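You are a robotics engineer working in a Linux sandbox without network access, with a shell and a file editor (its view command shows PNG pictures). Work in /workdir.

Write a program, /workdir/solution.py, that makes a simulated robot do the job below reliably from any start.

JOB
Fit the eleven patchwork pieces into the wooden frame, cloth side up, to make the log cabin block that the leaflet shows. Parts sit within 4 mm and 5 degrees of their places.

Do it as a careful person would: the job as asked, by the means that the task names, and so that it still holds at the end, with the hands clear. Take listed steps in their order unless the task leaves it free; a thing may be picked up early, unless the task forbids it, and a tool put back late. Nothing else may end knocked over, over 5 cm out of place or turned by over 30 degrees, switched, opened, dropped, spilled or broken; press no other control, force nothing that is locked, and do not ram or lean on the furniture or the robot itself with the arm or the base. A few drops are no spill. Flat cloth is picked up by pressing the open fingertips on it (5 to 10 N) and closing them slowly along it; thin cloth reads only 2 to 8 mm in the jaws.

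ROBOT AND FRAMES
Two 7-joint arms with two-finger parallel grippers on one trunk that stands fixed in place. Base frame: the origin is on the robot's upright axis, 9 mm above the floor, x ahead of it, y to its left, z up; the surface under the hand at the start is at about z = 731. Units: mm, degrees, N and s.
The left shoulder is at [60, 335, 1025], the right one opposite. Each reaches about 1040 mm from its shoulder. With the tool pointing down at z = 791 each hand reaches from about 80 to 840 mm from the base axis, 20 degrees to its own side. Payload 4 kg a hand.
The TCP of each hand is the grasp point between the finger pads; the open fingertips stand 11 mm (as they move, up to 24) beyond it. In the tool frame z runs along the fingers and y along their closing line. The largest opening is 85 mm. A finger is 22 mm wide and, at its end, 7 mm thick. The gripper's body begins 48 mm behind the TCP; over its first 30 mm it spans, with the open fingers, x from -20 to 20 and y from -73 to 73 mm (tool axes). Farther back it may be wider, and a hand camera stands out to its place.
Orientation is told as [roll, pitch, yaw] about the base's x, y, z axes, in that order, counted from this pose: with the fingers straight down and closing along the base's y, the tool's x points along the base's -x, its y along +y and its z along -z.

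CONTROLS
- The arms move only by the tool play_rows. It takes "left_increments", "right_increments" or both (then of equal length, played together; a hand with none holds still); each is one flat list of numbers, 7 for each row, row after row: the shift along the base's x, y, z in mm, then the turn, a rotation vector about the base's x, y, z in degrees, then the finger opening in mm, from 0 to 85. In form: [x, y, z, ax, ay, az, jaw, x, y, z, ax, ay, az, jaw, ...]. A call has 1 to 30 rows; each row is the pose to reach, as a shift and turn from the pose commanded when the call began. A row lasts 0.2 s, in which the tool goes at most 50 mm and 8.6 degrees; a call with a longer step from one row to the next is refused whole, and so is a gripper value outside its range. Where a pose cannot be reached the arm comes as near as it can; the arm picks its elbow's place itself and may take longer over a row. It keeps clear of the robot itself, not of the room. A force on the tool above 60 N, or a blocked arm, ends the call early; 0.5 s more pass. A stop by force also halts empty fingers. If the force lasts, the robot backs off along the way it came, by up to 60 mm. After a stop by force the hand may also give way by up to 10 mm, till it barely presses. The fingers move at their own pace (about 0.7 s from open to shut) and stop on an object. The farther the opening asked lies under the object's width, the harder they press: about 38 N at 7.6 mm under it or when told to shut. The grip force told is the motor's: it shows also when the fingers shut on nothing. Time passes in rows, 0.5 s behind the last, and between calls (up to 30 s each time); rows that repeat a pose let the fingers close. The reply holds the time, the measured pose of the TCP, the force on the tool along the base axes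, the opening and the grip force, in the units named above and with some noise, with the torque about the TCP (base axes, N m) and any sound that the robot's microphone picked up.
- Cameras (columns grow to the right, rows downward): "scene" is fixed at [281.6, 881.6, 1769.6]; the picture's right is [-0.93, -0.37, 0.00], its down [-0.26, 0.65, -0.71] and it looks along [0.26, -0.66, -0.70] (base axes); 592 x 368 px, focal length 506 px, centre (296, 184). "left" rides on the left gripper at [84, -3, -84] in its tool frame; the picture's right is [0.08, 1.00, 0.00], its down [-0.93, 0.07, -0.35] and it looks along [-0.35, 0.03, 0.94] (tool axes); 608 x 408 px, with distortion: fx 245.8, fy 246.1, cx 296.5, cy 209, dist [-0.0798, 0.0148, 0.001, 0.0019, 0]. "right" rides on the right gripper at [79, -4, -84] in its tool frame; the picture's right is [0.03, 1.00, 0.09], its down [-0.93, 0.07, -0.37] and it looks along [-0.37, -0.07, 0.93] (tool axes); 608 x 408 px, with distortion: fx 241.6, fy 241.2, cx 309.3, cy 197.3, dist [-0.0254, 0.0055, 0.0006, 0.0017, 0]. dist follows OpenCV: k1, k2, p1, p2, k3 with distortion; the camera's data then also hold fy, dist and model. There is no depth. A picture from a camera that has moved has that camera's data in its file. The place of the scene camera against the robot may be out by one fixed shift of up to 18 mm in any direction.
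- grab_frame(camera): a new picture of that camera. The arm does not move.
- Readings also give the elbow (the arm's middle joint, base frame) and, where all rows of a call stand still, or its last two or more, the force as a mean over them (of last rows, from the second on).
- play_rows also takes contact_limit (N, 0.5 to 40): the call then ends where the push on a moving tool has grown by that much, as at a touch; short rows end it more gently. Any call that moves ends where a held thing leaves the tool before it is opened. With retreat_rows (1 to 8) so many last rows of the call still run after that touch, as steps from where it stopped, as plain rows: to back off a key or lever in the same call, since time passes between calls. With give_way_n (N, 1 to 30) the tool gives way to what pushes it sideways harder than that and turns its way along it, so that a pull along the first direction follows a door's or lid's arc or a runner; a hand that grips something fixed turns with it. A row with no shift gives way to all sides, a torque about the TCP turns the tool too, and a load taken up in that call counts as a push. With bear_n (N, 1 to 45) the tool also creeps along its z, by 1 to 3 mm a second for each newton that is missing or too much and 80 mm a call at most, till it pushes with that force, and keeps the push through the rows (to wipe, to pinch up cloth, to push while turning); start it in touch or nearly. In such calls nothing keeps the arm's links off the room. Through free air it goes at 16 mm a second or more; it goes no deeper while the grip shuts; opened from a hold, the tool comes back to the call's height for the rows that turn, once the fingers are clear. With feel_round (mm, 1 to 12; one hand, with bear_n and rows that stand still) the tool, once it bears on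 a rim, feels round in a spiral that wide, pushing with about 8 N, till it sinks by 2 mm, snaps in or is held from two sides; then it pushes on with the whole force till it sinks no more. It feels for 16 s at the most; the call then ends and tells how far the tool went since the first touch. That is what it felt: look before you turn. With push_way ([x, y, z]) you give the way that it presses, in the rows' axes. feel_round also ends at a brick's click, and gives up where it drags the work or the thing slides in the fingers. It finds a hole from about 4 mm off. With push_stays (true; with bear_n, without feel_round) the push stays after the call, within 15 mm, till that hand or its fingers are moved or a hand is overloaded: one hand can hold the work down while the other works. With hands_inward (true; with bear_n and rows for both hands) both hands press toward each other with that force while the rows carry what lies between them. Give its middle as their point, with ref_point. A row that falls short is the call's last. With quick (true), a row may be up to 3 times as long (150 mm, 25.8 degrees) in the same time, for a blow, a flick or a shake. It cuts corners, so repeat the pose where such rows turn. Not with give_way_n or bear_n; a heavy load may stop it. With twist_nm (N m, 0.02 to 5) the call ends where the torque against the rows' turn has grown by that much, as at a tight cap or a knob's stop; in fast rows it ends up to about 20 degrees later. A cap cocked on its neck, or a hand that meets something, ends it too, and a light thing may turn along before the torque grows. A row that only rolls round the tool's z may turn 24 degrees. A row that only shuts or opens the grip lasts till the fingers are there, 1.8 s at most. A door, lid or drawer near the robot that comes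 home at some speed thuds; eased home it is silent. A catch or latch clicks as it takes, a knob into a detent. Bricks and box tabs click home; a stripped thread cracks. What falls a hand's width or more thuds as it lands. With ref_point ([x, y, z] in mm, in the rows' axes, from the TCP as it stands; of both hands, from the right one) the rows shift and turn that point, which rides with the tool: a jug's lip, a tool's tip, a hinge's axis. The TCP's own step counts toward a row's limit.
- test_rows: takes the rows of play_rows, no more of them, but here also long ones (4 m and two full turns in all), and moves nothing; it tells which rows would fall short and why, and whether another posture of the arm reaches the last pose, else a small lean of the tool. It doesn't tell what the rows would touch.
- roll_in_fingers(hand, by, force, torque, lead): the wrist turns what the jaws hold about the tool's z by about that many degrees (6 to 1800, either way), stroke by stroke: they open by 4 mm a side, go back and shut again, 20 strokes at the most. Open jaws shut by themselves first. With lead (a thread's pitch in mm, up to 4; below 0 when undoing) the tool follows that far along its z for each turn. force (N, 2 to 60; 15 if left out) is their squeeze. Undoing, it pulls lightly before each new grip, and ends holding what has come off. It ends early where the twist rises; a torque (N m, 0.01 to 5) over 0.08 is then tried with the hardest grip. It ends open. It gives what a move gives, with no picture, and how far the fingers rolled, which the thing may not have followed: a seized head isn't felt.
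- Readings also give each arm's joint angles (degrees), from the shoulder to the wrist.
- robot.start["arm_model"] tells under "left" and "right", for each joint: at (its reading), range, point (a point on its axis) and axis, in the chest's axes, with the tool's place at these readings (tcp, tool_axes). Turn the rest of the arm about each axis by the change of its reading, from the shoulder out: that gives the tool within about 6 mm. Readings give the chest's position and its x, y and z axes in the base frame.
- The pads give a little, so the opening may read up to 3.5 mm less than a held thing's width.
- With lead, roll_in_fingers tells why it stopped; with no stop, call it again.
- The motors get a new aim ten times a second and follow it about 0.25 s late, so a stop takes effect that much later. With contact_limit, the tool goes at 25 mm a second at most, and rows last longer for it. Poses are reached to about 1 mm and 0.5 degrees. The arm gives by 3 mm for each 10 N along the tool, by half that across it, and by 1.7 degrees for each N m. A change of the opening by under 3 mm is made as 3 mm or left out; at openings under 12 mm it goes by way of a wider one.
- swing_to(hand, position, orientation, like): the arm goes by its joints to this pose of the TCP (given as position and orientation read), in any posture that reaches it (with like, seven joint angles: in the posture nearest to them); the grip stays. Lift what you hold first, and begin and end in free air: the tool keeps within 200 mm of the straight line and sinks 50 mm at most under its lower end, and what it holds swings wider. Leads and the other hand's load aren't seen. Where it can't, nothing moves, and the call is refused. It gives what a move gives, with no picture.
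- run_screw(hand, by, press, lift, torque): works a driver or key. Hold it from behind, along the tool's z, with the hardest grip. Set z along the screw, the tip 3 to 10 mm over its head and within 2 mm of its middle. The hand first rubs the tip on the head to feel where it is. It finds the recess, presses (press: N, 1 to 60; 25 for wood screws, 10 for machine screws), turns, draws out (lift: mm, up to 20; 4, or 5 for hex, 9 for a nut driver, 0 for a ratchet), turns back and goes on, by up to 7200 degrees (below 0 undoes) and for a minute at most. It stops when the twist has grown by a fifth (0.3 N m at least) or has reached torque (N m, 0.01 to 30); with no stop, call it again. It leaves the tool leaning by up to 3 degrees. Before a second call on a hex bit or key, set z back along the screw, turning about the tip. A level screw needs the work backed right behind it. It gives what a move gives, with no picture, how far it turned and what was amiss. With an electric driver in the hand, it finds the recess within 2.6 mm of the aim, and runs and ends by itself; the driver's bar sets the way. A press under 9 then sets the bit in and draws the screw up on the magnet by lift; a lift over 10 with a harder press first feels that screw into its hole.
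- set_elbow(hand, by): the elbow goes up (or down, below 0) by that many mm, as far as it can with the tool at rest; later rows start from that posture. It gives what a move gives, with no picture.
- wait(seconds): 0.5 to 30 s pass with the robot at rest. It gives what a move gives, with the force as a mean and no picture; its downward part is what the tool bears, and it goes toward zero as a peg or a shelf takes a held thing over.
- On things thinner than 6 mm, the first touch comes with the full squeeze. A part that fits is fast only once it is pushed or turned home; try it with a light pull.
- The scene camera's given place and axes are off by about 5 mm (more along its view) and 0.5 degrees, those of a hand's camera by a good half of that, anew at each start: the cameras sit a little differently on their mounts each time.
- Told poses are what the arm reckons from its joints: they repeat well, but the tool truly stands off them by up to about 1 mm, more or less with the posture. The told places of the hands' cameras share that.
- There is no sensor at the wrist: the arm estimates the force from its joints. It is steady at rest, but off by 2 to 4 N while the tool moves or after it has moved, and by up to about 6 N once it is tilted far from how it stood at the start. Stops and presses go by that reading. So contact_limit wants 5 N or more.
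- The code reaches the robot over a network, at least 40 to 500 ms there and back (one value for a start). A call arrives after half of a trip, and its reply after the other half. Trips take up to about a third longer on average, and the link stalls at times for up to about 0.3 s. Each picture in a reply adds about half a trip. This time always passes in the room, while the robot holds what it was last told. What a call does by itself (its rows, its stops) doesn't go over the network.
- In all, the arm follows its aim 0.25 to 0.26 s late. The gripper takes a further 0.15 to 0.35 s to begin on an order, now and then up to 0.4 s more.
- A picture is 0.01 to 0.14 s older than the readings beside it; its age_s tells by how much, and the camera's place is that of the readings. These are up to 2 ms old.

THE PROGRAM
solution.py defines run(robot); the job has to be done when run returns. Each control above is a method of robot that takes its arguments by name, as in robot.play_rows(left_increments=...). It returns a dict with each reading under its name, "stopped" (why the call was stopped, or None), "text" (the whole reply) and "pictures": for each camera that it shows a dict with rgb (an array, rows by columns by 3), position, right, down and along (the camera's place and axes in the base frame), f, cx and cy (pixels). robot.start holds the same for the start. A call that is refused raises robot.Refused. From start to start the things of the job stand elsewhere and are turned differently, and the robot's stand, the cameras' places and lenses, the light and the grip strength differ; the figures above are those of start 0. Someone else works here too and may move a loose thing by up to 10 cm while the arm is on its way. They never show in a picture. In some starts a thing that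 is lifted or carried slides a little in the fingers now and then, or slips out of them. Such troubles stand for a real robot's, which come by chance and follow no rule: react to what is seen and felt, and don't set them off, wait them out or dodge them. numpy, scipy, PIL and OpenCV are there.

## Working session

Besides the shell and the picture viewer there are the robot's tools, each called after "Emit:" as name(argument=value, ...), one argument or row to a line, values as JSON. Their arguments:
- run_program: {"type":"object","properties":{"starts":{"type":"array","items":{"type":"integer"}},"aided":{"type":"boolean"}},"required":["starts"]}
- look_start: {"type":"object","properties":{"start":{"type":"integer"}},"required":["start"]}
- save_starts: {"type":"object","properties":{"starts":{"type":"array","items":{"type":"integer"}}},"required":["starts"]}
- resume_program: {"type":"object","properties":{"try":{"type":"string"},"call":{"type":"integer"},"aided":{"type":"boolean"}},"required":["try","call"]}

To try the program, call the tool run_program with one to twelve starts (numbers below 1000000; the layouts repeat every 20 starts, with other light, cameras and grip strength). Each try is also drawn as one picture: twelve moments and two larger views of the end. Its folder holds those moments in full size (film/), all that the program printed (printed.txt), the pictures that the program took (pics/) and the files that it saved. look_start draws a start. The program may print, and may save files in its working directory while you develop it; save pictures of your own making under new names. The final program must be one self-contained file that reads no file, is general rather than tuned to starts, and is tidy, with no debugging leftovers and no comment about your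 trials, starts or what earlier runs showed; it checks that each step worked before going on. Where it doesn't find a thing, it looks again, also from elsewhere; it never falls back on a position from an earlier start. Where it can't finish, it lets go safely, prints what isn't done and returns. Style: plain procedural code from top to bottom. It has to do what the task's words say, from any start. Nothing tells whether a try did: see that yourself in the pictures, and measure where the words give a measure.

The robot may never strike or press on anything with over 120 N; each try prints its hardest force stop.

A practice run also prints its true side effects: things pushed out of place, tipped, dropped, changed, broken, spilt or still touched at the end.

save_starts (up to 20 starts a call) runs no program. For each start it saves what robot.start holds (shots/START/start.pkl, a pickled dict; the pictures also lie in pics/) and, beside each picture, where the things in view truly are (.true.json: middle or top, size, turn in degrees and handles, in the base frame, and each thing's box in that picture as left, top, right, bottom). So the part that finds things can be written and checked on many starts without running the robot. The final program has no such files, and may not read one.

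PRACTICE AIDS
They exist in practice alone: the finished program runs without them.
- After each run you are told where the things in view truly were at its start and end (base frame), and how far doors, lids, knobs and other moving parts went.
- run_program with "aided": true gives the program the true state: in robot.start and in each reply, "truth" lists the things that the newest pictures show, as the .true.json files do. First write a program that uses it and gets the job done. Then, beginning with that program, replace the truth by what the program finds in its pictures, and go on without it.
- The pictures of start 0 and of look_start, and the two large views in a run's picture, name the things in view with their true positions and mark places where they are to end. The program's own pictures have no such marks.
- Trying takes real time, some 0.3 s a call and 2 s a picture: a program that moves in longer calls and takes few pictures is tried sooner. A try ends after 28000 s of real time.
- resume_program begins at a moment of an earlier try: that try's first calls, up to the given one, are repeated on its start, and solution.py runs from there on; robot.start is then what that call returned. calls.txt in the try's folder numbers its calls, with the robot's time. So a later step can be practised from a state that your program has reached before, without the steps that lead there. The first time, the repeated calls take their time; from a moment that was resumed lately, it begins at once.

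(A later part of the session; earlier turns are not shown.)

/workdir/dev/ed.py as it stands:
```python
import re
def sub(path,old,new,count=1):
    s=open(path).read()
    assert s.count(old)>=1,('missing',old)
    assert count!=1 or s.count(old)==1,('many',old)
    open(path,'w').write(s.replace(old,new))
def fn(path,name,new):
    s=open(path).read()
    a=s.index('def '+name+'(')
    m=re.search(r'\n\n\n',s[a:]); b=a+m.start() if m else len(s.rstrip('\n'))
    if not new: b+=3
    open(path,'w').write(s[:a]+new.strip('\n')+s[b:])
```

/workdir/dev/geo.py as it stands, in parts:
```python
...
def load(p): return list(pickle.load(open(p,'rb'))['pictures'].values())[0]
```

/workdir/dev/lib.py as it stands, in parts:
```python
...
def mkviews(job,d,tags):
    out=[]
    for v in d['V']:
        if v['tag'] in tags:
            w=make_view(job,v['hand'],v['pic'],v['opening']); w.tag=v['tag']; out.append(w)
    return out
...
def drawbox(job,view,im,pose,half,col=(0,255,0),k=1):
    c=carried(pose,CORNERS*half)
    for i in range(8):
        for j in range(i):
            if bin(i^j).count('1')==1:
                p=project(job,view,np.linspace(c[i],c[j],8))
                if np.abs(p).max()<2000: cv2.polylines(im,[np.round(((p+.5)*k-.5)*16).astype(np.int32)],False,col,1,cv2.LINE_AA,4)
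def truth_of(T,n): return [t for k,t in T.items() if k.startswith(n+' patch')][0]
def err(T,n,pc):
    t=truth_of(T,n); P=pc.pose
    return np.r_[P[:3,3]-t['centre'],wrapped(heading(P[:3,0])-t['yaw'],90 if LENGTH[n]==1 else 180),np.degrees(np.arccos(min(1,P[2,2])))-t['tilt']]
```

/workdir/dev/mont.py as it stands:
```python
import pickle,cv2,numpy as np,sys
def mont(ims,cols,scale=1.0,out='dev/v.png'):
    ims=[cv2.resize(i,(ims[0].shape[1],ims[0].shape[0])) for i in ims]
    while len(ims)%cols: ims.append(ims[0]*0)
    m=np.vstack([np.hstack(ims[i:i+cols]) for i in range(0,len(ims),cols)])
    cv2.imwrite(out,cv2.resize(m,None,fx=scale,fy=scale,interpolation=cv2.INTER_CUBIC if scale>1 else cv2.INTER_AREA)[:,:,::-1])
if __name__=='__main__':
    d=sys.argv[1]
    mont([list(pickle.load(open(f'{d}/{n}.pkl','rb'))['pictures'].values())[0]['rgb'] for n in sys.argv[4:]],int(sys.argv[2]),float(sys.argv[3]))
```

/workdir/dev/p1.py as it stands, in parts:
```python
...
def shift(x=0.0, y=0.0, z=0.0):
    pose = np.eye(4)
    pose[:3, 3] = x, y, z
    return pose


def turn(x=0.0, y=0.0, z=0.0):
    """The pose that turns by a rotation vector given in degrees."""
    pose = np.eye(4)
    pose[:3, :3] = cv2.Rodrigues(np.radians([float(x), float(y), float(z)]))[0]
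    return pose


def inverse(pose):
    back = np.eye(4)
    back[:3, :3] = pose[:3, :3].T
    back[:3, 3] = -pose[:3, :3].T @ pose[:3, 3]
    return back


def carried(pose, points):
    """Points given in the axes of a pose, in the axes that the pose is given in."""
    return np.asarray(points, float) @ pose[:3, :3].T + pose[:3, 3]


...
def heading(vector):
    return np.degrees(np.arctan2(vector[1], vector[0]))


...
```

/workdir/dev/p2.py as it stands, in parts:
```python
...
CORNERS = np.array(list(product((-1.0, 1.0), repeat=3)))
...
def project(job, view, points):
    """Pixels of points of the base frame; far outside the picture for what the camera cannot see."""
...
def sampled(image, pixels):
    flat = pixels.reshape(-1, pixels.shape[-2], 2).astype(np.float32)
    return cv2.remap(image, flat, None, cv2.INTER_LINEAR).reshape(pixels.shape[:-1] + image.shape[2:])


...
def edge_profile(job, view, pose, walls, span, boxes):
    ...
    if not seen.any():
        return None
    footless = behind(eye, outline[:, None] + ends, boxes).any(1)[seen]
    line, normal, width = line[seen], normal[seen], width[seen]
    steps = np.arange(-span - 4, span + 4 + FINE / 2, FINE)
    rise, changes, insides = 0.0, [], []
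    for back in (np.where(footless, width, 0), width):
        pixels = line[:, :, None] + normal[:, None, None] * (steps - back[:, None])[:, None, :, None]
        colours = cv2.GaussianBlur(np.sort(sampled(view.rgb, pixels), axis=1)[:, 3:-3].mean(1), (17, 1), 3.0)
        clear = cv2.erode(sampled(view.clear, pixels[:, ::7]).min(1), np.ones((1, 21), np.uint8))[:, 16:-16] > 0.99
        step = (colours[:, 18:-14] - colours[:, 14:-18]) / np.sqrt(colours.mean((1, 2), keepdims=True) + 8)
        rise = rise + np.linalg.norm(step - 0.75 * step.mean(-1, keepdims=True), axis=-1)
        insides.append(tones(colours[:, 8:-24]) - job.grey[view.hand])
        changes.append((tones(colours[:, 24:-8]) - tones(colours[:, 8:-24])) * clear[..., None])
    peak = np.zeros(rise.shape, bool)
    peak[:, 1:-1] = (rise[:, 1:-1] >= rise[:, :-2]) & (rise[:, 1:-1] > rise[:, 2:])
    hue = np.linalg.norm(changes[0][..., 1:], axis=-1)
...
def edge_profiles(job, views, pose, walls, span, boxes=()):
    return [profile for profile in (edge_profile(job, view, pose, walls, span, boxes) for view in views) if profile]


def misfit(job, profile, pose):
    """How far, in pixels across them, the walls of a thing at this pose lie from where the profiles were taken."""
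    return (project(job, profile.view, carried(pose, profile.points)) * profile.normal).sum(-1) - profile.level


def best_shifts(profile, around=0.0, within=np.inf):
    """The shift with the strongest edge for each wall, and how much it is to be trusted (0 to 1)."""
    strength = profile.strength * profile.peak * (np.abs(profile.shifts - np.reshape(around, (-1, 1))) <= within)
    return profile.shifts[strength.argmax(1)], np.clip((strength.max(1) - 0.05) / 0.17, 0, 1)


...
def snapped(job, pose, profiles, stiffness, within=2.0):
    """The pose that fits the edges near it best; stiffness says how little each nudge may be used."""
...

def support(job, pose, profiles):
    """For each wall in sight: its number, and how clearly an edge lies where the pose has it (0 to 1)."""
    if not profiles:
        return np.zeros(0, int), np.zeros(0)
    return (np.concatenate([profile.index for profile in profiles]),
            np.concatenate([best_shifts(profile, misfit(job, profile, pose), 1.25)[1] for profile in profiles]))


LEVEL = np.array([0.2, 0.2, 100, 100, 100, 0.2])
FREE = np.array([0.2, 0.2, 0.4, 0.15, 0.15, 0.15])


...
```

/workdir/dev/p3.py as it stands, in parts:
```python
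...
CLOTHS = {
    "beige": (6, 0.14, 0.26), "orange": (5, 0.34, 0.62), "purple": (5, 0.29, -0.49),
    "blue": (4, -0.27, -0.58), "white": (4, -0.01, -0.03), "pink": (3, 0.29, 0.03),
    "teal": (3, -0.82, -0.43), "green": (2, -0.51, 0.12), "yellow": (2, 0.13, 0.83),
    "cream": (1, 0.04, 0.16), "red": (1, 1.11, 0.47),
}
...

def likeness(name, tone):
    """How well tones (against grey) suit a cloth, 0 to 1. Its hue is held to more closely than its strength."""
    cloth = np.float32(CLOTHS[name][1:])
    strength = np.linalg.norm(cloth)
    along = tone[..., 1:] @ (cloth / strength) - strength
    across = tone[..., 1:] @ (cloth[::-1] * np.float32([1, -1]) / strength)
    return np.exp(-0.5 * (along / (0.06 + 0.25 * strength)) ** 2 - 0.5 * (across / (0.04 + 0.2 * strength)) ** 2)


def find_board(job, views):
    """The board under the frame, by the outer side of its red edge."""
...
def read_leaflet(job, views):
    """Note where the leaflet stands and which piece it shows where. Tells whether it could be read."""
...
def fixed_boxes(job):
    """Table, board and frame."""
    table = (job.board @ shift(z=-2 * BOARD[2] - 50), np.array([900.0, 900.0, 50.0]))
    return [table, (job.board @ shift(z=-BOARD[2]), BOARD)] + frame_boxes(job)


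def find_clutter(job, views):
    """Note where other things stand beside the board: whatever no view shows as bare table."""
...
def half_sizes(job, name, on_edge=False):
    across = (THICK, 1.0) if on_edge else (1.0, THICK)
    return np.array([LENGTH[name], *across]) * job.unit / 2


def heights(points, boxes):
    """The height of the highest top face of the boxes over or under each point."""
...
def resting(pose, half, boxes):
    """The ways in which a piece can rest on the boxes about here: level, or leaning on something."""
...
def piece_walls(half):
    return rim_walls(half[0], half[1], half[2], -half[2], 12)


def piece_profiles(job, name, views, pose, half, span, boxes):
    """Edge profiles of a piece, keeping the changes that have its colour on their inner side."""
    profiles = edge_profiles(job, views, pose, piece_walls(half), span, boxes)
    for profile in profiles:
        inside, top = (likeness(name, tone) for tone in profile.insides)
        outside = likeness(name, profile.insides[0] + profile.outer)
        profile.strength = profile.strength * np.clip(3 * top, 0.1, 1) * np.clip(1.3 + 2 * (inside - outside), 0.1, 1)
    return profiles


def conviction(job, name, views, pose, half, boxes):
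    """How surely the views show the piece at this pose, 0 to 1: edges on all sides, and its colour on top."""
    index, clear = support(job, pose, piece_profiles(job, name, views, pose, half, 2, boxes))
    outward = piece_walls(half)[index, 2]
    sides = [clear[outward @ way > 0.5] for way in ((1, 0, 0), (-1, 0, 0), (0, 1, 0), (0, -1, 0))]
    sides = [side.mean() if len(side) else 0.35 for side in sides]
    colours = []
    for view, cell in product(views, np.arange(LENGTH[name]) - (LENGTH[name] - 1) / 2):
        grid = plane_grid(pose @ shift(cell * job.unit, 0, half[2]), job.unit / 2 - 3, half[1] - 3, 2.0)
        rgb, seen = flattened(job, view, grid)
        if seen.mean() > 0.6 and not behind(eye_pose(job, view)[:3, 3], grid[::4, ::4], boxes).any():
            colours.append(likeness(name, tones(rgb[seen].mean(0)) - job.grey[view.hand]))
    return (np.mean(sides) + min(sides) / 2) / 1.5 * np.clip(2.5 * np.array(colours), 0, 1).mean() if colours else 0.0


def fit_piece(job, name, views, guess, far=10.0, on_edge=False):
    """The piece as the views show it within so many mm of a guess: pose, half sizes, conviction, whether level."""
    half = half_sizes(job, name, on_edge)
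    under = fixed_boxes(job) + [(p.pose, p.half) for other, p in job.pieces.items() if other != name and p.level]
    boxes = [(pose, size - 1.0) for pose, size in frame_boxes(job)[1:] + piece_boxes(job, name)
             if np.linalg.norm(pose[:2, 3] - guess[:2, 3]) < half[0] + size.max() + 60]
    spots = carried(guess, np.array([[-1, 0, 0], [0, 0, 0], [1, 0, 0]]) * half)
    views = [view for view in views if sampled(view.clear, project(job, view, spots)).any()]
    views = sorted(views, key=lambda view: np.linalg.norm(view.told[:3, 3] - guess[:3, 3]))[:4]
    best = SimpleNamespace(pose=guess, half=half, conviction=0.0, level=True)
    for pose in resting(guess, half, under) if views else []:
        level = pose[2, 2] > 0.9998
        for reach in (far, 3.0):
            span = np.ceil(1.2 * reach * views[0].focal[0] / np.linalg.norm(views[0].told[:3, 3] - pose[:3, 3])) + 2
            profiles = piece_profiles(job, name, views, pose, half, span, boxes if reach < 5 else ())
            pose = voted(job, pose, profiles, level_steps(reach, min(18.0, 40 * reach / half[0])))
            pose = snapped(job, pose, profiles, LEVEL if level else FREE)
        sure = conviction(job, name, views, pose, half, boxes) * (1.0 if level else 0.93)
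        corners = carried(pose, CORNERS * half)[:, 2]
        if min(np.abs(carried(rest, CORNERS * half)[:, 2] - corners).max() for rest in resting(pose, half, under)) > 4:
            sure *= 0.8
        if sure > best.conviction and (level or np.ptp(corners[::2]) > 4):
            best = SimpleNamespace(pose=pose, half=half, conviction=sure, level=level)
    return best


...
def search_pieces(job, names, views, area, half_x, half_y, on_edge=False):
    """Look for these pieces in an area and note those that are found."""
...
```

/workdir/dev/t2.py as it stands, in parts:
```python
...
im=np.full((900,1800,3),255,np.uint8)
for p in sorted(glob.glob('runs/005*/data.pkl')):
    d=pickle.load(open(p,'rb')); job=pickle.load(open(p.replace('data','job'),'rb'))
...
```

```bash
cd /workdir && sed -i '/rms/d' dev/t1.py && sed -i 's/,\[np.r_\[job.fix.*$/)/' dev/t1.py && python3 dev/t1.py && python3 dev/t3.py | cut -c1-220
```

```text
runs/005_start0/data.pkl [-7.19  1.13  9.  ] 1.0 0.0 | 0.71 [-0.53  1.35  5.91] 0.17 -0.11
    0.83 [-0.14 -0.49 -0.95] 0.27 0.01 |     0.85 [-0.17 -0.5  -0.11] 0.28 0.01 3.2
runs/005_start14/data.pkl [-0.07  2.   -6.  ] -1.0 0.68 | 0.76 [-0.53  1.39  2.94] -0.25 -0.18
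    0.83 [ 0.2   0.11 -1.65] -0.29 -0.07 |     0.84 [ 0.14  0.15 -0.89] -0.28 -0.07 3.1
runs/005_start21/data.pkl [-4.85 -2.34 -1.  ] -2.0 0.55 | 0.66 [-1.54 -3.24  0.22] -0.31 -0.07
    0.78 [ 0.24 -0.31  0.72] -0.25 -0.12 |     0.78 [ 0.24 -0.31  0.26] -0.25 -0.12 2.4
runs/005_start22/data.pkl [-4.92 -0.87  0.  ] 1.0 0.55 | 0.71 [-0.42  0.52 -0.42] -0.1 -0.11
    0.82 [-0.35  0.22  0.34] -0.22 -0.09 |     0.84 [-0.34  0.21 -0.83] -0.23 -0.07 2.5
runs/005_start23/data.pkl [ 4.   -0.07 -6.  ] 2.0 -0.14 | 0.66 [ 3.41  0.25 -0.7 ] 0.1 -0.07
    0.79 [ 0.47  0.75 -0.62] -0.21 -0.05 |     0.79 [ 0.51  0.76 -0.51] -0.21 -0.05 3.1
runs/005_start24/data.pkl [ -7.47 -10.06   8.  ] 1.0 1.78 | 0.75 [ 0.34 -1.46  3.31] -0.48 -0.04
    0.82 [-0.28 -0.41  0.63] -0.49 -0.04 |     0.84 [-0.29 -0.37 -0.05] -0.48 -0.05 3.0
runs/005_start27/data.pkl [ 2.02  0.96 -5.  ] -1.0 0.55 | 0.71 [ 0.64 -0.49 -3.28] 0.35 0.19
    0.75 [ 0.54 -0.39 -1.63] 0.39 0.02 |     0.77 [ 0.56 -0.5  -0.37] 0.35 0.01 3.2
runs/005_start30/data.pkl [-9.71  8.34  7.  ] 1.0 2.19 | 0.63 [-0.05 -0.45  1.68] 0.13 0.01
    0.75 [-0.59  0.23  0.37] 0.09 -0.04 |     0.77 [-0.58  0.22 -0.44] 0.12 -0.04 2.8
runs/005_start31/data.pkl [ 2.   -0.03  1.  ] -1.0 -2.19 | 0.69 [ 4.86 -0.47 -7.  ] 0.22 0.03
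    0.81 [ 0.87  1.07 -1.24] 0.13 -0.07 |     0.82 [0.89 1.16 0.21] 0.11 -0.07 2.9
runs/005_start8/data.pkl [-7.93 -4.14  4.  ] 1.0 1.23 | 0.66 [-2.31  0.26 -1.55] -0.2 0.06
    0.81 [-0.08  0.68  0.54] -0.04 -0.01 |     0.81 [-0.08  0.69 -0.15] -0.02 -0.0 2.8
runs/005_start0/data.pkl board [0.44 1.39] 0.12 leaf True [0.87 0.44] True [ 0.5 -2.5] [-22.03   0.21  -2.63] [-0.1   1.32  0.45] 1.5
    blue 0.71 [-1.39 -1.   -0.11  0.69  0.  ] 0
    cream 0.63 [-0.5   0.47 -0.12 -1.04  0.  ] 0
    false [('blue', 0.52), ('blue', 0.38), ('green', 0.5), ('yellow', 0.42), ('cream', 0.52), ('red', 0.35)] 8.7 [(array([ 255., -565.]), array([135., 145., 175.]))]
runs/005_start14/data.pkl board [0.69 1.24] 0.1 leaf True [0.86 0.43] True [ 0.5 -2.5] [-21.57   0.34  -2.48] [0.03 1.4  0.77] 1.6
    teal 0.58 [-0.68  0.29 -1.07  0.66  0.01] 0
    red 0.73 [ 0.64 -0.89 -1.09 -0.28  0.01] 0
    false [('beige', 0.41), ('blue', 0.59), ('blue', 0.6), ('blue', 0.43), ('teal', 0.5), ('yellow', 0.39), ('yellow', 0.37)] 9.2 [(array([ 249., -585.]), array([ 91., 174., 175.])), (array([303., 635.]), array([30., 28.
runs/005_start21/data.pkl board [0.58 0.36] 0.1 leaf True [0.83 0.42] True [ 0.5 -2.5] [-22.62   0.05  -1.58] [0.01 1.14 0.62] 1.5
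    orange 0.93 [-0.1  -0.19 -1.54  0.33  3.85] 7
    false [('pink', 0.43), ('teal', 0.87), ('yellow', 0.51), ('yellow', 0.58), ('cream', 0.5), ('red', 0.5)] 9.4 [(array([ 233., -597.]), array([103., 168., 175.]))]
runs/005_start22/data.pkl board [0.57 0.52] 0.08 leaf True [0.89 0.45] True [ 0.5 -2.5] [-21.55   0.61  -2.33] [0.01 1.47 0.25] 1.5
    beige 0.93 [-0.15  0.04 -1.71  0.17  4.26] 7
    blue 0.95 [-7.59 -1.39 -0.96  0.3   0.01] 0
    false [('beige', 0.38), ('blue', 0.95), ('blue', 0.55), ('blue', 0.4), ('green', 0.43), ('yellow', 0.57), ('yellow', 0.52)] 8.5 [(array([ 238., -585.]), array([115., 163., 175.]))]
runs/005_start23/data.pkl board [-0.62 -1.1 ] 0.14 leaf True [0.53 0.28] True [ 0.5 -2.5] [-21.32   1.    -1.26] [0.02 1.06 0.16] 1.5
    purple 1.0 [ 1.71  1.39 -0.51  0.21  0.01] 0
    teal 0.87 [-4.24 -0.49 -0.48  0.05  0.01] 0
    yellow 0.86 [ 1.43  0.61  0.47 -1.14  3.04] 17
    false [('beige', 0.58), ('beige', 0.44), ('blue', 0.58), ('blue', 0.53), ('yellow', 0.51), ('yellow', 0.54), ('red', 0.62), ('red', 0.54)] 8.2 [(array([ 248., -595.]), array([153., 105., 175.]))]
runs/005_start24/data.pkl board [ 0.14 -0.53] -0.12 leaf True [0.89 0.45] True [ 0.5 -2.5] [-22.83   0.2   -0.64] [ 0.13  0.72 -0.02] 1.4
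    beige 0.93 [-0.01 -0.6  -1.78  0.34  3.53] 10
    cream 0.87 [ 0.01  0.22 -1.    1.51  2.33] 20
    false [('teal', 0.64)] 9.1 [(array([ 251., -589.]), array([ 95., 169., 175.])), (array([320., 522.]), array([25., 28., 30.]))]
runs/005_start27/data.pkl board [0.53 2.08] -0.13 leaf True [0.68 0.32] True [ 0.5 -2.5] [-20.66   0.48  -1.74] [-0.06  1.69  0.26] 1.5
    beige 0.93 [ 0.06 -0.61 -2.28 -0.1   5.12] 9
    orange 0.86 [ -5.45  -6.5    3.53   0.25 -25.99] 26
    pink 0.93 [ 0.83 -0.57 -0.94  1.24  2.29] 21
    yellow 0.67 [-0.38 -0.07 -0.5   0.28  0.01] 0
    false [('beige', 0.37), ('orange', 0.86), ('blue', 0.43), ('blue', 0.49), ('blue', 0.52), ('teal', 0.68), ('teal', 0.39), ('yellow', 0.44), ('yellow', 0.46), ('yellow', 0.39), ('cream', 0.42), ('cream', 0.42)] 9.2 [(
runs/005_start30/data.pkl board [ 0.25 -0.35] 0.05 leaf True [0.86 0.43] True [ 0.5 -2.5] [-25.63   1.81  -1.58] [0.25 0.82 1.22] 1.5
    yellow 0.91 [-0.67 -0.94 -2.    0.5   1.64] 20
   MISSING cream [(0.25, array([165.47, 518.94,   3.03,  17.25,   4.36])), (0.5, array([ 151.37, -203.78,    4.  ,    0.86,  -23.  ])), (0.35, array([ 212.38, -209.61,    4.  ,    0.11,  -23.  ])), (0.4, array([ 258.95, 
    false [('beige', 0.39), ('beige', 0.54), ('blue', 0.53), ('blue', 0.46), ('yellow', 0.45), ('yellow', 0.46), ('cream', 0.5), ('cream', 0.35), ('cream', 0.4)] 8.8 [(array([ 243., -600.]), array([158., 100., 175.]))]
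runs/005_start31/data.pkl board [0.06 1.49] 0.19 leaf True [0.87 0.43] True [ 0.5 -2.5] [-19.54   1.53  -2.96] [-0.18  1.65 -0.34] 1.6
    purple 1.0 [ 0.26  1.53 -0.25 -0.09  0.  ] 0
   MISSING white [(0.43, array([ 0.48,  2.25, -1.46,  0.09,  2.13])), (0.03, array([ 139.76, -696.86,    2.75,  -24.91,   -6.  ])), (0.02, array([  93.18, -659.13,    2.74,   42.83,   -6.  ])), (0.14, array([-130.11, -70
    yellow 0.93 [ 0.31  1.39 -0.27  0.46  3.13] 15
    cream 0.65 [ 0.58  0.96 -0.27 -0.65  0.  ] 0
    false [('beige', 0.57), ('orange', 0.49), ('blue', 0.69), ('teal', 0.38), ('teal', 0.44), ('teal', 0.45), ('green', 0.54), ('yellow', 0.64), ('yellow', 0.55), ('yellow', 0.56), ('red', 0.47), ('red', 0.42)] 8.5 [(arr
runs/005_start8/data.pkl board [0.4  0.64] 0.12 leaf True [0.64 0.29] True [ 0.5 -2.5] [-23.16   0.77  -2.  ] [ 0.08  1.09 -0.25] 1.5
    blue 0.73 [-0.62  0.59 -0.44 -0.26  0.  ] 0
    teal 0.7 [-6.08 -0.73 -0.44 -0.1   0.  ] 0
    false [('beige', 0.39), ('beige', 0.5), ('orange', 0.64), ('orange', 0.46), ('blue', 0.54), ('blue', 0.48), ('pink', 0.37), ('pink', 0.44), ('teal', 0.7), ('yellow', 0.52), ('yellow', 0.52), ('red', 0.38)] 9.0 [(arra
```

```bash
cd /workdir && cat > /tmp/e.py <<'E'
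import sys; sys.path.insert(0,'dev')
from ed import *
P='dev/p2.py'
sub(P,"axis=1)[:, 3:-3].mean(1), (17","axis=1)[:, 2:9].mean(1), (17")
fn('dev/p3.py','piece_profiles','''
def piece_profiles(job, name, views, pose, half, span, boxes):
    """Edge profiles of a piece, keeping the changes that have its colour on their inner side."""
    profiles = edge_profiles(job, views, pose, piece_walls(half), span, boxes)
    contrast = 0.6 + 3 * np.hypot(*CLOTHS[name][1:])
    for profile in profiles:
        inside, top = (likeness(name, tone) for tone in profile.insides)
        outside = likeness(name, profile.insides[0] + profile.outer)
        profile.strength *= np.clip(4 * top, 0.1, 1) * np.clip(1.6 + 2 * (inside - outside), 0.3, 1) / contrast
    return profiles
''')
E
python3 /tmp/e.py; cat > dev/t3.py <<'E'
from lib import *
from multiprocessing import Pool
cv2.setNumThreads(1)
def one(p):
    out=[]
    def print(*a): out.append(' '.join(map(str,a)))
    d=pickle.load(open(p,'rb')); job=pickle.load(open(p.replace('data','job'),'rb')); t=time.time(); job.pieces={}
    V=mkviews(job,d,('first','survey','calib'))
    find_board(job,V); e=inverse(job.frame)@job.board
    L=mkviews(job,d,('first','leaf'))
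    ok=read_leaflet(job,L)
    search_pieces(job,list(CLOTHS),V,job.board,300,540)
    bad={}
    for n,pc in job.dbg:
        e=err(d['T'],n,pc)
        if np.abs(e[:2]).max()>6 and pc.conviction>.45: bad[n]=max(bad.get(n,0),round(float(pc.conviction),2))
    print(p[9:-9],ok,'false',bad,round(time.time()-t,1))
    for n in CLOTHS:
        if n not in job.pieces: print('   MISSING',n,[(round(float(pc.conviction),2),err(d['T'],n,pc)) for m,pc in job.dbg if m==n][:2]); continue
        pc=job.pieces[n]; e=err(d['T'],n,pc)
        C=mkviews(job,d,(n,)); c1=fit_piece(job,n,C[:1],pc.pose); c2=fit_piece(job,n,C,pc.pose)
        R=[(round(float(c.conviction),2),err(d['T'],n,c).round(1)) for c in (pc,c1,c2)]
        if any(np.abs(e[:3]).max()>2 or np.abs(e[3:]).max()>2.5 or c<.75 for c,e in R): print('   ',n,*[f'{c} {e}' for c,e in R],truth_of(d['T'],n)['tilt'])
    find_clutter(job,V)
    job.dbg=None; pickle.dump(job,open(p.replace('data','job2'),'wb'))
    return '\n'.join(out)
for r in Pool(2).imap(one,sorted(glob.glob('runs/005*/data.pkl'))): print(r)
E
export OMP_NUM_THREADS=1; time python3 dev/t3.py | cut -c1-220
```

```text
start0 True false {'cream': 0.48} 8.0
    beige 0.96 [-0.5 -0.3 -0.1  0.4  0. ] 0.64 [-0.2 -0.2 -0.1  0.1  0. ] 0.85 [-0.1 -0.3 -0.1  0.1  0. ] 0
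    blue 0.72 [-1.3 -0.9 -0.1  0.3  0. ] 1.0 [-0.3 -0.7 -0.1  0.1  0. ] 1.0 [-0.3 -0.5 -0.1  0.2  0. ] 0
    cream 0.6 [-0.5  0.3 -0.1 -1.5  0. ] 1.0 [-0.1  0.3 -0.1 -0.5  0. ] 0.97 [-0.1  0.1 -0.1 -0.3  0. ] 0
start14 True false {'cream': 0.47} 8.0
    orange 0.99 [-0.2 -0.2 -1.1 -0.4  0. ] 0.33 [ 4.1  0.  -1.1 -0.3  0. ] 1.0 [-0.2  0.2 -1.1 -0.3  0. ] 0
    teal 0.57 [-0.6  0.2 -1.1  0.9  0. ] 1.0 [-0.4  0.1 -1.1  0.4  0. ] 0.96 [-0.4  0.1 -1.1  0.5  0. ] 0
    yellow 0.9 [-0.2 -0.3  0.2  0.3  1.8] 0.47 [-0.3 -0.2 -1.4  0.2 -0.3] 0.47 [ 0.2 -0.3 -2.2 -0.   0.1] 16
start21 True false {'cream': 0.61} 8.5
    orange 0.93 [0.7 0.4 0.1 0.6 1.3] 0.93 [-0.9 -0.2 -2.   0.1 -0.3] 0.47 [-0.7  0.1 -3.3  0.3 -0.2] 7
start22 True false {'yellow': 0.5} 7.9
    beige 0.92 [ 0.1  0.  -1.8  0.1  4.6] 0.72 [-1.4  0.1 -2.3  0.6 -0.8] 0.88 [-0.8  0.6 -1.4  0.1 -2.2] 7
start23 True false {'beige': 0.61, 'yellow': 0.5} 7.8
    yellow 0.86 [ 0.7  0.6  1.1 -2.5  2.5] 0.74 [ 1.5  1.  -2.4 -0.8  5.6] 0.74 [ 1.4  1.2 -2.1 -0.4  5.8] 17
start24 True false {} 8.6
    beige 0.74 [ 0.  -0.7 -1.9  0.4  4.3] 0.52 [ 0.  -0.4 -1.7  0.1 -6.6] 0.77 [-0.7 -0.1 -0.9  0.4 -4.7] 10
    orange 0.93 [ 0.5 -0.9 -0.9  0.1  0.7] 0.4 [-0.2 -0.3 -2.5  0.  -6.7] 0.52 [-0.4 -0.4 -2.6 -0.  -7.3] 17
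    cream 0.93 [ 0.1  0.1 -0.9  0.9  2.3] 0.93 [ 0.6  0.3 -1.1 -0.5 -5. ] 0.93 [ 0.3 -0.  -1.6 -1.  -7.2] 20
start27 True false {'beige': 0.61, 'orange': 0.71, 'cream': 0.51} 8.7
    beige 0.91 [ 0.  -0.6 -2.2 -0.2  5.5] 0.62 [-0.9  0.3 -1.8 -0.3 -4. ] 0.91 [-0.9  0.3 -1.6 -0.2 -4.9] 9
    orange 0.71 [ -5.   -6.5   3.5   0.2 -26. ] 0.63 [ -2.   -5.2   3.5   0.3 -26. ] 0.65 [ 0.1  0.8 -2.4  0.3  2.9] 26
    pink 0.93 [ 1.1 -0.5 -0.9  1.2  3.2] 0.93 [ 1.6 -0.  -1.7  0.6  3.5] 0.72 [-0.1 -0.1 -0.7  2.  -3.1] 21
    yellow 0.69 [-0.5  0.1 -0.5 -0.2  0. ] 0.9 [ 0.1 -0.6 -0.5  1.   0. ] 1.0 [-0.1 -0.4 -0.5  0.5  0. ] 0
start30 True false {'beige': 0.53, 'yellow': 0.46, 'cream': 0.56} 8.1
    beige 0.97 [-0.5 -0.2 -1.   0.5  0. ] 0.64 [-0.7  0.  -1.   0.4  0. ] 0.8 [-0.8  0.2 -1.   0.5  0. ] 0
    yellow 0.9 [-0.8 -1.  -1.9  0.3  2. ] 0.93 [ 0.2 -1.5 -0.8  1.4 -7.8] 0.86 [ -0.6  -0.8  -5.    1.  -20. ] 20
   MISSING cream [(0.26, array([164.47, 519.46,   3.73,  11.78,  -0.18])), (0.56, array([ 151.41, -203.78,    4.  ,    1.11,  -23.  ]))]
start31 True false {'beige': 0.6, 'yellow': 0.5} 7.5
   MISSING white [(0.42, array([ 0.57,  2.21, -1.45,  0.06,  2.92])), (0.03, array([ 139.78, -696.73,    2.74,  -24.85,   -6.  ]))]
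    yellow 0.93 [ 0.1  1.2 -0.1  0.4  2.8] 0.74 [ 1.2  2.  -3.6 -1.   2.7] 0.93 [ 0.2  1.5 -2.4 -0.2 -0.5] 15
    cream 0.64 [ 0.6  0.9 -0.3 -0.5  0. ] 1.0 [ 1.   0.3 -0.3  0.6  0. ] 1.0 [ 0.8  0.1 -0.3  0.8  0. ] 0
start8 True false {'beige': 0.46, 'orange': 0.51, 'yellow': 0.49} 8.1
    beige 0.92 [-0.   1.4 -0.5  0.4  0. ] 0.67 [-0.7  1.  -0.5  0.4  0. ] 0.92 [-0.5  1.  -0.5  0.5  0. ] 0
    purple 0.95 [ 0.   1.  -0.5  0.3  0. ] 0.67 [-0.1  0.8 -0.5  0.3  0. ] 1.0 [-0.   0.9 -0.5  0.3  0. ] 0
    yellow 0.59 [ 0.   0.5 -0.5 -0.6  0. ] 0.65 [ 0.1  0.4 -0.5  0.2  0. ] 0.6 [-0.1  0.4 -0.5 -0.   0. ] 0
real	0m52.849s
user	1m42.845s
sys	0m0.680s
```

```bash
cd /workdir && cat > dev/t4.py <<'E'
from lib import *
for p in sorted(glob.glob('runs/005*/data.pkl')):
    d=pickle.load(open(p,'rb')); job=pickle.load(open(p.replace('data','job2'),'rb'))
    for n in CLOTHS:
        t=truth_of(d['T'],n)
        if t['tilt']>0:
            P=shift(*t['centre'])@turn(z=t['yaw']); half=half_sizes(job,n)
            print(p[9:-9],n,t['tilt'],(inverse(job.board)@P)[:3,3].round(),[(round(np.degrees(np.arccos(min(1,r[2,2])))),round(float(r[2,3]-P[2,3]),1)) for r in resting(P,half,fixed_boxes(job))])
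ims=[]
for st,n in ((31,'white'),(30,'cream'),(8,'yellow'),(27,'orange'),(24,'orange')):
    p=f'runs/005_start{st}/data.pkl'
    d=pickle.load(open(p,'rb')); job=pickle.load(open(p.replace('data','job2'),'rb'))
    V=mkviews(job,d,('first','survey','calib')); C=mkviews(job,d,(n,))
    t=truth_of(d['T'],n); P=shift(*t['centre'])@turn(z=t['yaw']); half=half_sizes(job,n)
    P=resting(P,half,fixed_boxes(job))[0]
    spots = carried(P, np.array([[-1, 0, 0], [0, 0, 0], [1, 0, 0]]) * half)
    views = [view for view in V if sampled(view.clear, project(job, view, spots)).any()]
    views = (sorted(views, key=lambda view: np.linalg.norm(view.told[:3, 3] - P[:3, 3]))*4)[:3]+C
    for v in views:
        c=np.clip(project(job,v,P[:3,3]).round().astype(int),0,[v.rgb.shape[1],v.rgb.shape[0]]); k=2
        im=cv2.resize(v.rgb.astype(np.uint8),None,fx=k,fy=k,interpolation=cv2.INTER_CUBIC); drawbox(job,v,im,P,half,k=k)
        im=cv2.copyMakeBorder(im,200,200,200,200,0)
        ims.append(im[200+c[1]*k-140:200+c[1]*k+140,200+c[0]*k-140:200+c[0]*k+140])
mont(ims,5,1)
E
python3 dev/t4.py
```

```text
start14 yellow 16 [165. 247.   8.] [(14, -0.5), (0, -0.1)]
start21 orange 7 [-179. -150.    7.] [(6, -0.8)]
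start22 beige 7 [ 110. -386.    8.] [(7, -0.9)]
start23 yellow 17 [173. 330.   6.] [(15, 0.3), (35, 3.0)]
start24 beige 10 [  20. -386.    6.] [(10, 0.2)]
start24 orange 17 [ 71. 386.   6.] [(14, -0.4)]
start24 cream 20 [-172. -130.    5.] [(16, 0.0), (36, 2.4), (31, 0.7)]
start27 beige 9 [ -24. -394.    6.] [(9, -0.8)]
start27 orange 26 [163. 386.   4.] [(19, 0.4)]
start27 pink 21 [ 172. -277.    5.] [(17, -0.0), (27, -0.1)]
start30 yellow 20 [ 53. 397.   3.] [(0, -5.0)]
start30 cream 23 [-177. -128.    3.] [(18, 0.3), (0, -5.0)]
start31 white 6 [  6. 400.   6.] [(6, 0.6)]
start31 yellow 15 [169. 274.   8.] [(13, -0.5)]
```

View /workdir/dev/v.png

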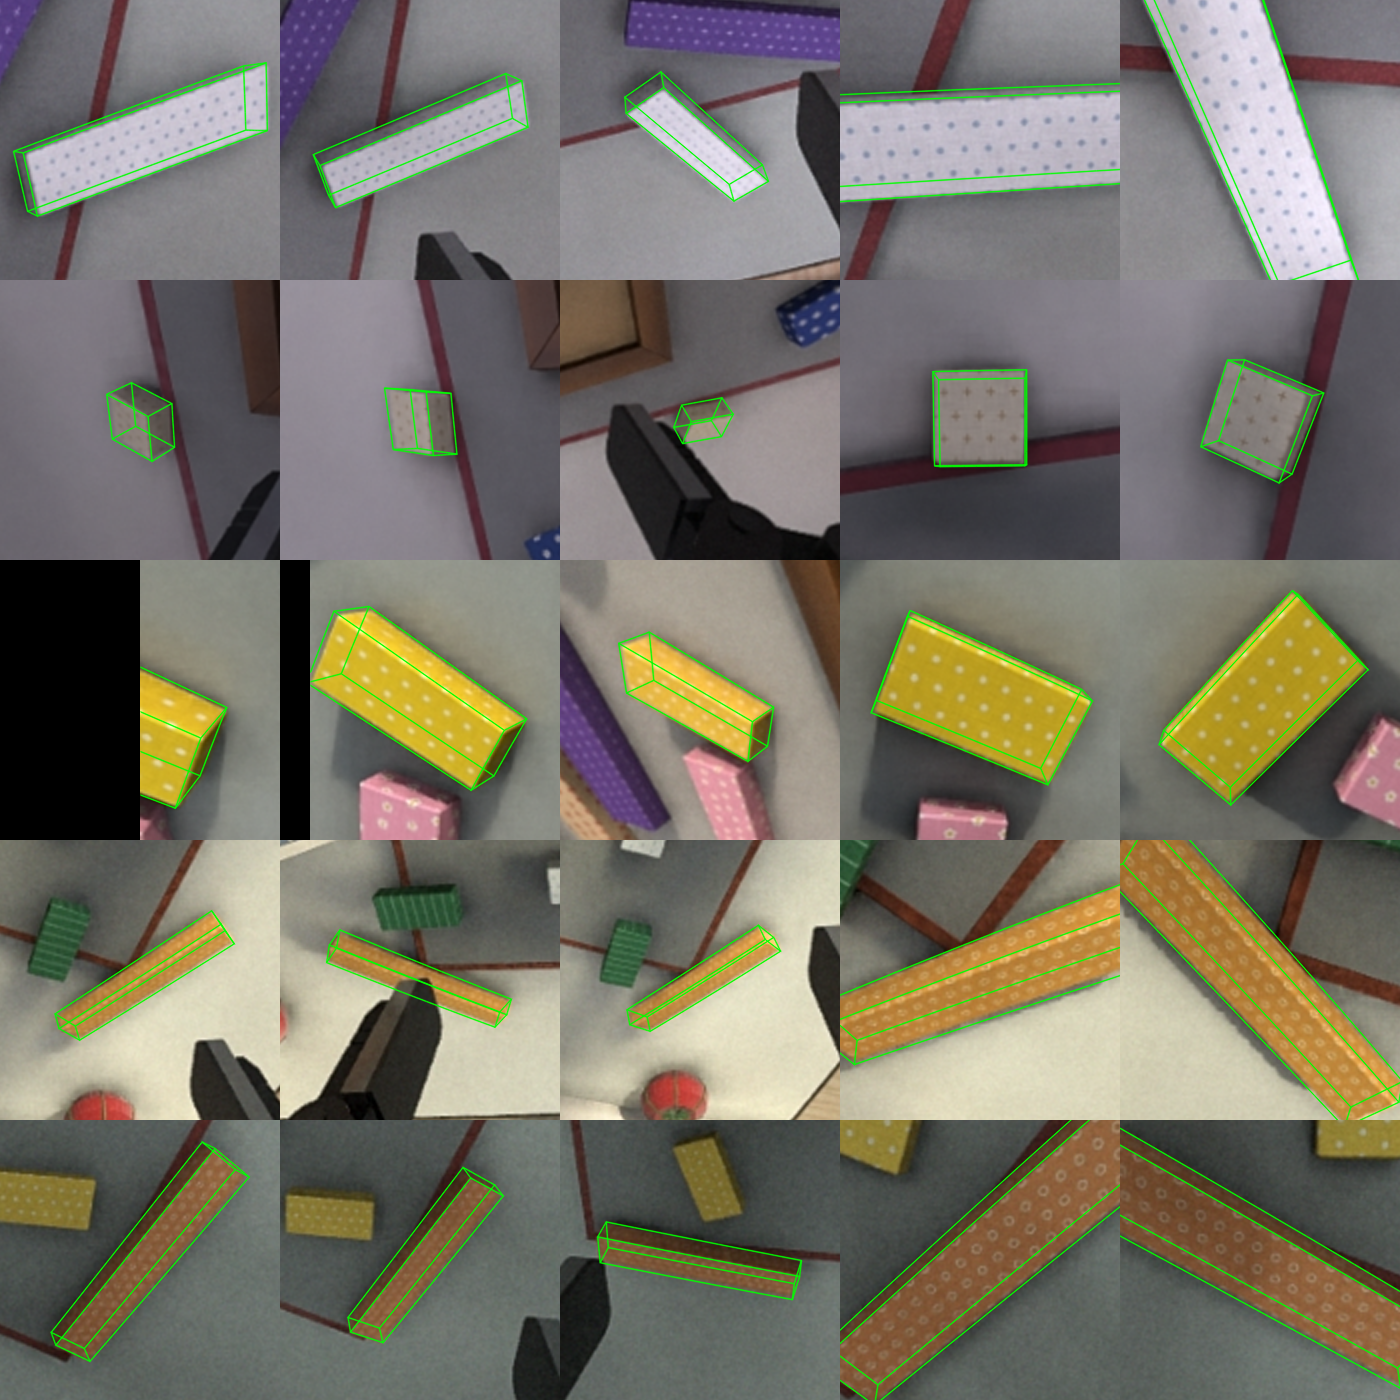

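```bash
cd /workdir && cat > /tmp/e.py <<'E'
import sys; sys.path.insert(0,'dev')
from ed import *
P='dev/p3.py'
fn(P,'likeness','''
def likeness(name, tone):
    """How well tones (against grey) suit a cloth, 0 to 1. Its hue is held to more closely than its strength."""
    cloth = np.float32(CLOTHS[name][1:])
    strength = np.linalg.norm(cloth)
    along = tone[..., 1:] @ (cloth / strength)
    across = tone[..., 1:] @ (cloth[::-1] * np.float32([1, -1]) / strength)
    scale = np.maximum(along, strength) if strength > 0.4 else strength
    return np.exp(-0.5 * ((along - strength) / (0.06 + 0.25 * scale)) ** 2 - 0.5 * (across / (0.05 + 0.18 * scale)) ** 2)
''')
fn(P,'resting','''
def settled(pose, half, boxes):
    """The pose in which a piece with its middle over the same spot rests on the boxes."""
    flat = shift(*pose[:2, 3]) @ turn(z=heading(pose[:3, 0]))
    x, y = np.meshgrid(np.linspace(-1, 1, 41) * (half[0] - 2), np.linspace(-1, 1, 17) * (half[1] - 2))
    underside, rest = np.stack([x.ravel(), y.ravel(), np.full(x.size, -half[2])], 1), flat
    for _ in range(2):
        ground = carried(rest, underside)
        ground[:, 2] = heights(ground, boxes)
        if np.ptp(ground[:, 2]) < 0.1:
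            return flat @ shift(z=ground[0, 2] + half[2])
        planes = ConvexHull(np.vstack([carried(inverse(flat), ground), [0, 0, 0]])).equations
        planes = planes[planes[:, 2] > 0.6]
        plane = planes[(planes[:, 3] / planes[:, 2]).argmax()]
        sine = np.hypot(*plane[:2])
        lean = np.array([-plane[1], plane[0]]) / max(sine, 1e-9) * np.degrees(np.arcsin(sine))
        rest = flat @ shift(z=(half[2] - plane[3]) / plane[2]) @ turn(*lean)
    return rest


def resting(pose, half, boxes):
    """The different ways in which a piece can rest on the boxes about here: level, or leaning on something."""
    poses = []
    for x, y in ((0, 0), (7, 0), (-7, 0), (0, 7), (0, -7)):
        rest = settled(pose @ shift(x, y), half, boxes)
        rest[:2, 3] = pose[:2, 3]
        if all(np.abs((carried(rest, CORNERS * half) - carried(other, CORNERS * half))[:, 2]).max() > 2.5
               for other in poses):
            poses.append(rest)
    return poses
''')
s=open(P).read()
a=s.index("        sure = conviction(job, name, views, pose, half, boxes) *"); b=s.index("    return best\n")
s=s[:a]+'''        sure = conviction(job, name, views, pose, half, boxes) * (1.0 if level else 0.96)
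        if level and abs(settled(pose, half, under)[2, 3] - pose[2, 3]) > 3:
            sure *= 0.85
        if sure > best.conviction:
            best = SimpleNamespace(pose=pose, half=half, conviction=sure, level=level)
'''+s[b:]
s=s.replace("pose = snapped(job, pose, profiles, LEVEL if level else FREE)","pose = snapped(job, pose, profiles, LEVEL if level else LEANING)")
s=s.replace("level = pose[2, 2] > 0.9998","level = np.abs(pose[2, :2]) @ half[:2] < 1.0")
open(P,'w').write(s)
P='dev/p2.py'
fn(P,'support','''
def support(job, pose, profiles):
    """For each wall in sight: its number, and how clearly an edge lies where the pose has it (0 to 1)."""
    index, clear = [np.zeros(0, int)], [np.zeros(0)]
    for profile in profiles:
        expected = misfit(job, profile, pose)
        shifts, trust = best_shifts(profile, expected, 2.0)
        index.append(profile.index)
        clear.append(trust * (1 - ((shifts - expected) / 2.5) ** 2))
    return np.concatenate(index), np.concatenate(clear)
''')
sub(P,"FREE = np.array([0.2, 0.2, 0.4, 0.15, 0.15, 0.15])","LEANING = np.array([0.2, 0.2, 1.5, 0.8, 0.8, 0.2])")
sub('dev/p3.py',"piece_profiles(job, name, views, pose, half, 2, boxes)","piece_profiles(job, name, views, pose, half, 2.5, boxes)")
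sub('dev/p3.py',"    return (np.mean(sides) + min","    job.why = (np.array(sides), np.array(colours))  # DBG\n    return (np.mean(sides) + min")
E
python3 /tmp/e.py; export OMP_NUM_THREADS=1; sed -i 's/or c<.75/or c<.7/' dev/t3.py; time python3 dev/t3.py | cut -c1-220
```

```text
start0 True false {'cream': 0.48} 8.2
    beige 0.92 [-0.5 -0.3 -0.1  0.4  0. ] 0.64 [-0.2 -0.2 -0.1  0.1  0. ] 0.86 [-0.1 -0.3 -0.1  0.1  0. ] 0
    cream 0.65 [-0.5  0.3 -0.1 -1.5  0. ] 0.97 [-0.1  0.3 -0.1 -0.5  0. ] 0.91 [-0.1  0.1 -0.1 -0.3  0. ] 0
start14 True false {'cream': 0.51} 7.8
    orange 0.98 [-0.2 -0.2 -1.1 -0.4  0. ] 0.32 [ 4.1  0.  -1.1 -0.3  0. ] 0.95 [-0.2  0.2 -1.1 -0.4  0. ] 0
start21 True false {'yellow': 0.46, 'cream': 0.62} 8.2
start22 True false {'yellow': 0.49} 7.9
    beige 0.92 [-0.5  0.2 -0.9  0.3  2.7] 0.34 [11.6  6.1 -1.8  0.  -0.7] 0.89 [-0.3  0.4 -1.9 -0.  -1.8] 7
start23 True false {'beige': 0.6, 'yellow': 0.49} 8.0
    purple 0.96 [ 1.9  1.4 -0.5  0.2  0. ] 0.32 [ 3.4  1.2 -0.5  0.1  0. ] 0.96 [ 1.3  1.1 -0.5  0.1  0. ] 0
    yellow 0.87 [ 2.3  0.8 -0.8 -1.6  0.1] 0.88 [ 0.5  0.6  0.5 -0.3  5.1] 0.89 [ 0.6  0.8  0.1 -0.4  5. ] 17
start24 True false {} 8.9
    beige 0.92 [-0.1 -0.3 -1.1  0.3  2.6] 0.91 [-0.1 -0.4 -0.7  0.3 -0.6] 0.89 [-0.3 -0.3 -1.   0.2 -1.5] 10
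    orange 0.94 [ 0.4 -1.2 -0.2  0.3  2.1] 0.89 [ 0.2  0.  -2.   0.3 -3.5] 0.9 [ 0.4 -0.4 -1.3  0.4  0. ] 17
    cream 0.88 [ 0.2  0.2 -0.6  2.4  1.3] 0.92 [ 0.8  0.2 -1.6 -0.4 -3.4] 0.9 [ 0.5  0.2 -1.5 -0.4 -3.7] 20
start27 True false {'beige': 0.58, 'cream': 0.56} 8.8
    beige 0.92 [-0.  -0.2 -1.5 -0.4  3.8] 0.48 [-13.    4.1  -1.4  -0.3  -1.6] 0.89 [-0.9  0.3 -1.6 -0.2 -2.7] 9
    pink 0.93 [ 1.4 -0.7 -1.4  1.7  2.9] 0.94 [ 1.3 -0.3 -1.2  1.3  3.8] 0.85 [ 0.5 -0.4 -0.8  0.6  4. ] 21
start30 True false {'beige': 0.5, 'cream': 0.58} 8.4
    beige 0.93 [-0.5 -0.2 -1.   0.5  0. ] 0.63 [-0.7  0.1 -1.   0.4  0. ] 0.86 [-0.8  0.1 -1.   0.5  0. ] 0
    yellow 0.88 [-1.2 -2.  -0.4  0.1  3.9] 0.86 [  0.2  -1.4  -0.5   1.7 -10.5] 0.9 [-0.9 -1.2  0.1  0.4  6.7] 20
   MISSING cream [(0.32, array([165.77, 519.14,   2.17,  17.25,   3.31])), (0.58, array([ 151.38, -203.78,    4.  ,    1.21,  -23.  ]))]
start31 True false {'beige': 0.57, 'yellow': 0.49, 'cream': 0.68} 8.0
    yellow 0.94 [-0.2  1.2  0.3  0.5  2.8] 0.86 [ 0.4  1.5 -1.2  0.2  0.2] 0.88 [ 0.   1.2 -1.5  0.2 -0.1] 15
start8 True false {'beige': 0.5, 'orange': 0.49} 8.5
    beige 0.94 [-0.1  1.4 -0.5  0.4  0. ] 0.66 [-0.7  1.  -0.5  0.4  0. ] 0.92 [-0.5  1.  -0.5  0.5  0. ] 0
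    purple 0.94 [ 0.   1.  -0.5  0.3  0. ] 0.65 [-0.1  0.8 -0.5  0.3  0. ] 0.93 [-0.   0.9 -0.5  0.2  0. ] 0
real	0m54.074s
user	1m45.759s
sys	0m0.514s
```

Emit:
save_starts(
  starts=[40,41,42,43,44,45,46,47,48,49,50,51,52,53,54,55,56,57,58,59],
)

```text
shots/40: start.pkl, pics/000_scene.true.json, pics/000_right.true.json, pics/000_left.true.json
shots/41: start.pkl, pics/000_scene.true.json, pics/000_right.true.json, pics/000_left.true.json
shots/42: start.pkl, pics/000_scene.true.json, pics/000_right.true.json, pics/000_left.true.json
shots/43: start.pkl, pics/000_scene.true.json, pics/000_right.true.json, pics/000_left.true.json
shots/44: start.pkl, pics/000_scene.true.json, pics/000_right.true.json, pics/000_left.true.json
shots/45: start.pkl, pics/000_scene.true.json, pics/000_right.true.json, pics/000_left.true.json
shots/46: start.pkl, pics/000_scene.true.json, pics/000_right.true.json, pics/000_left.true.json
shots/47: start.pkl, pics/000_scene.true.json, pics/000_right.true.json, pics/000_left.true.json
shots/48: start.pkl, pics/000_scene.true.json, pics/000_right.true.json, pics/000_left.true.json
shots/49: start.pkl, pics/000_scene.true.json, pics/000_right.true.json, pics/000_left.true.json
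shots/50: start.pkl, pics/000_scene.true.json, pics/000_right.true.json, pics/000_left.true.json
shots/51: start.pkl, pics/000_scene.true.json, pics/000_right.true.json, pics/000_left.true.json
shots/52: start.pkl, pics/000_scene.true.json, pics/000_right.true.json, pics/000_left.true.json
shots/53: start.pkl, pics/000_scene.true.json, pics/000_right.true.json, pics/000_left.true.json
shots/54: start.pkl, pics/000_scene.true.json, pics/000_right.true.json, pics/000_left.true.json
shots/55: start.pkl, pics/000_scene.true.json, pics/000_right.true.json, pics/000_left.true.json
shots/56: start.pkl, pics/000_scene.true.json, pics/000_right.true.json, pics/000_left.true.json
shots/57: start.pkl, pics/000_scene.true.json, pics/000_right.true.json, pics/000_left.true.json
shots/58: start.pkl, pics/000_scene.true.json, pics/000_right.true.json, pics/000_left.true.json
shots/59: start.pkl, pics/000_scene.true.json, pics/000_right.true.json, pics/000_left.true.json
```

```bash
cd /workdir && df -h . | tail -1; ls shots/0 shots/0/pics; python3 -c "
import json
d=json.load(open('shots/0/pics/000_scene.true.json'))
d=d if isinstance(d,list) else d.get('things',d)
for t in d:
    if 'strip' not in t['name']: print({k:v for k,v in t.items() if k!='box'})
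" | cut -c1-260
```

```text
/dev/vda        252G  2.2G   80G   3% /
shots/0:
pics
start.pkl

shots/0/pics:
000_left.json
000_left.png
000_left.true.json
000_right.json
000_right.png
000_right.true.json
000_scene.json
000_scene.png
000_scene.true.json
{'name': 'red patchwork square', 'centre': [557.0, 61.0, 748.0], 'size': [32.0, 32.0, 16.0], 'yaw': 172.0, 'tilt': 0, 'foot_top_z': [740.0, 756.0]}
{'name': 'cream patchwork square', 'centre': [521.0, -110.0, 748.0], 'size': [32.0, 32.0, 16.0], 'yaw': -38.0, 'tilt': 0, 'foot_top_z': [740.0, 756.0]}
{'name': 'wooden block frame', 'centre': [687.0, -59.0, 747.0], 'size': [234.0, 234.0, 14.0], 'yaw': -97.0, 'tilt': 0, 'foot_top_z': [740.0, 754.0]}
{'name': 'red-edged project board', 'centre': [687.0, -59.0, 736.0], 'size': [756.0, 326.0, 9.0], 'yaw': -97.0, 'tilt': 0, 'foot_top_z': [731.0, 740.0]}
```

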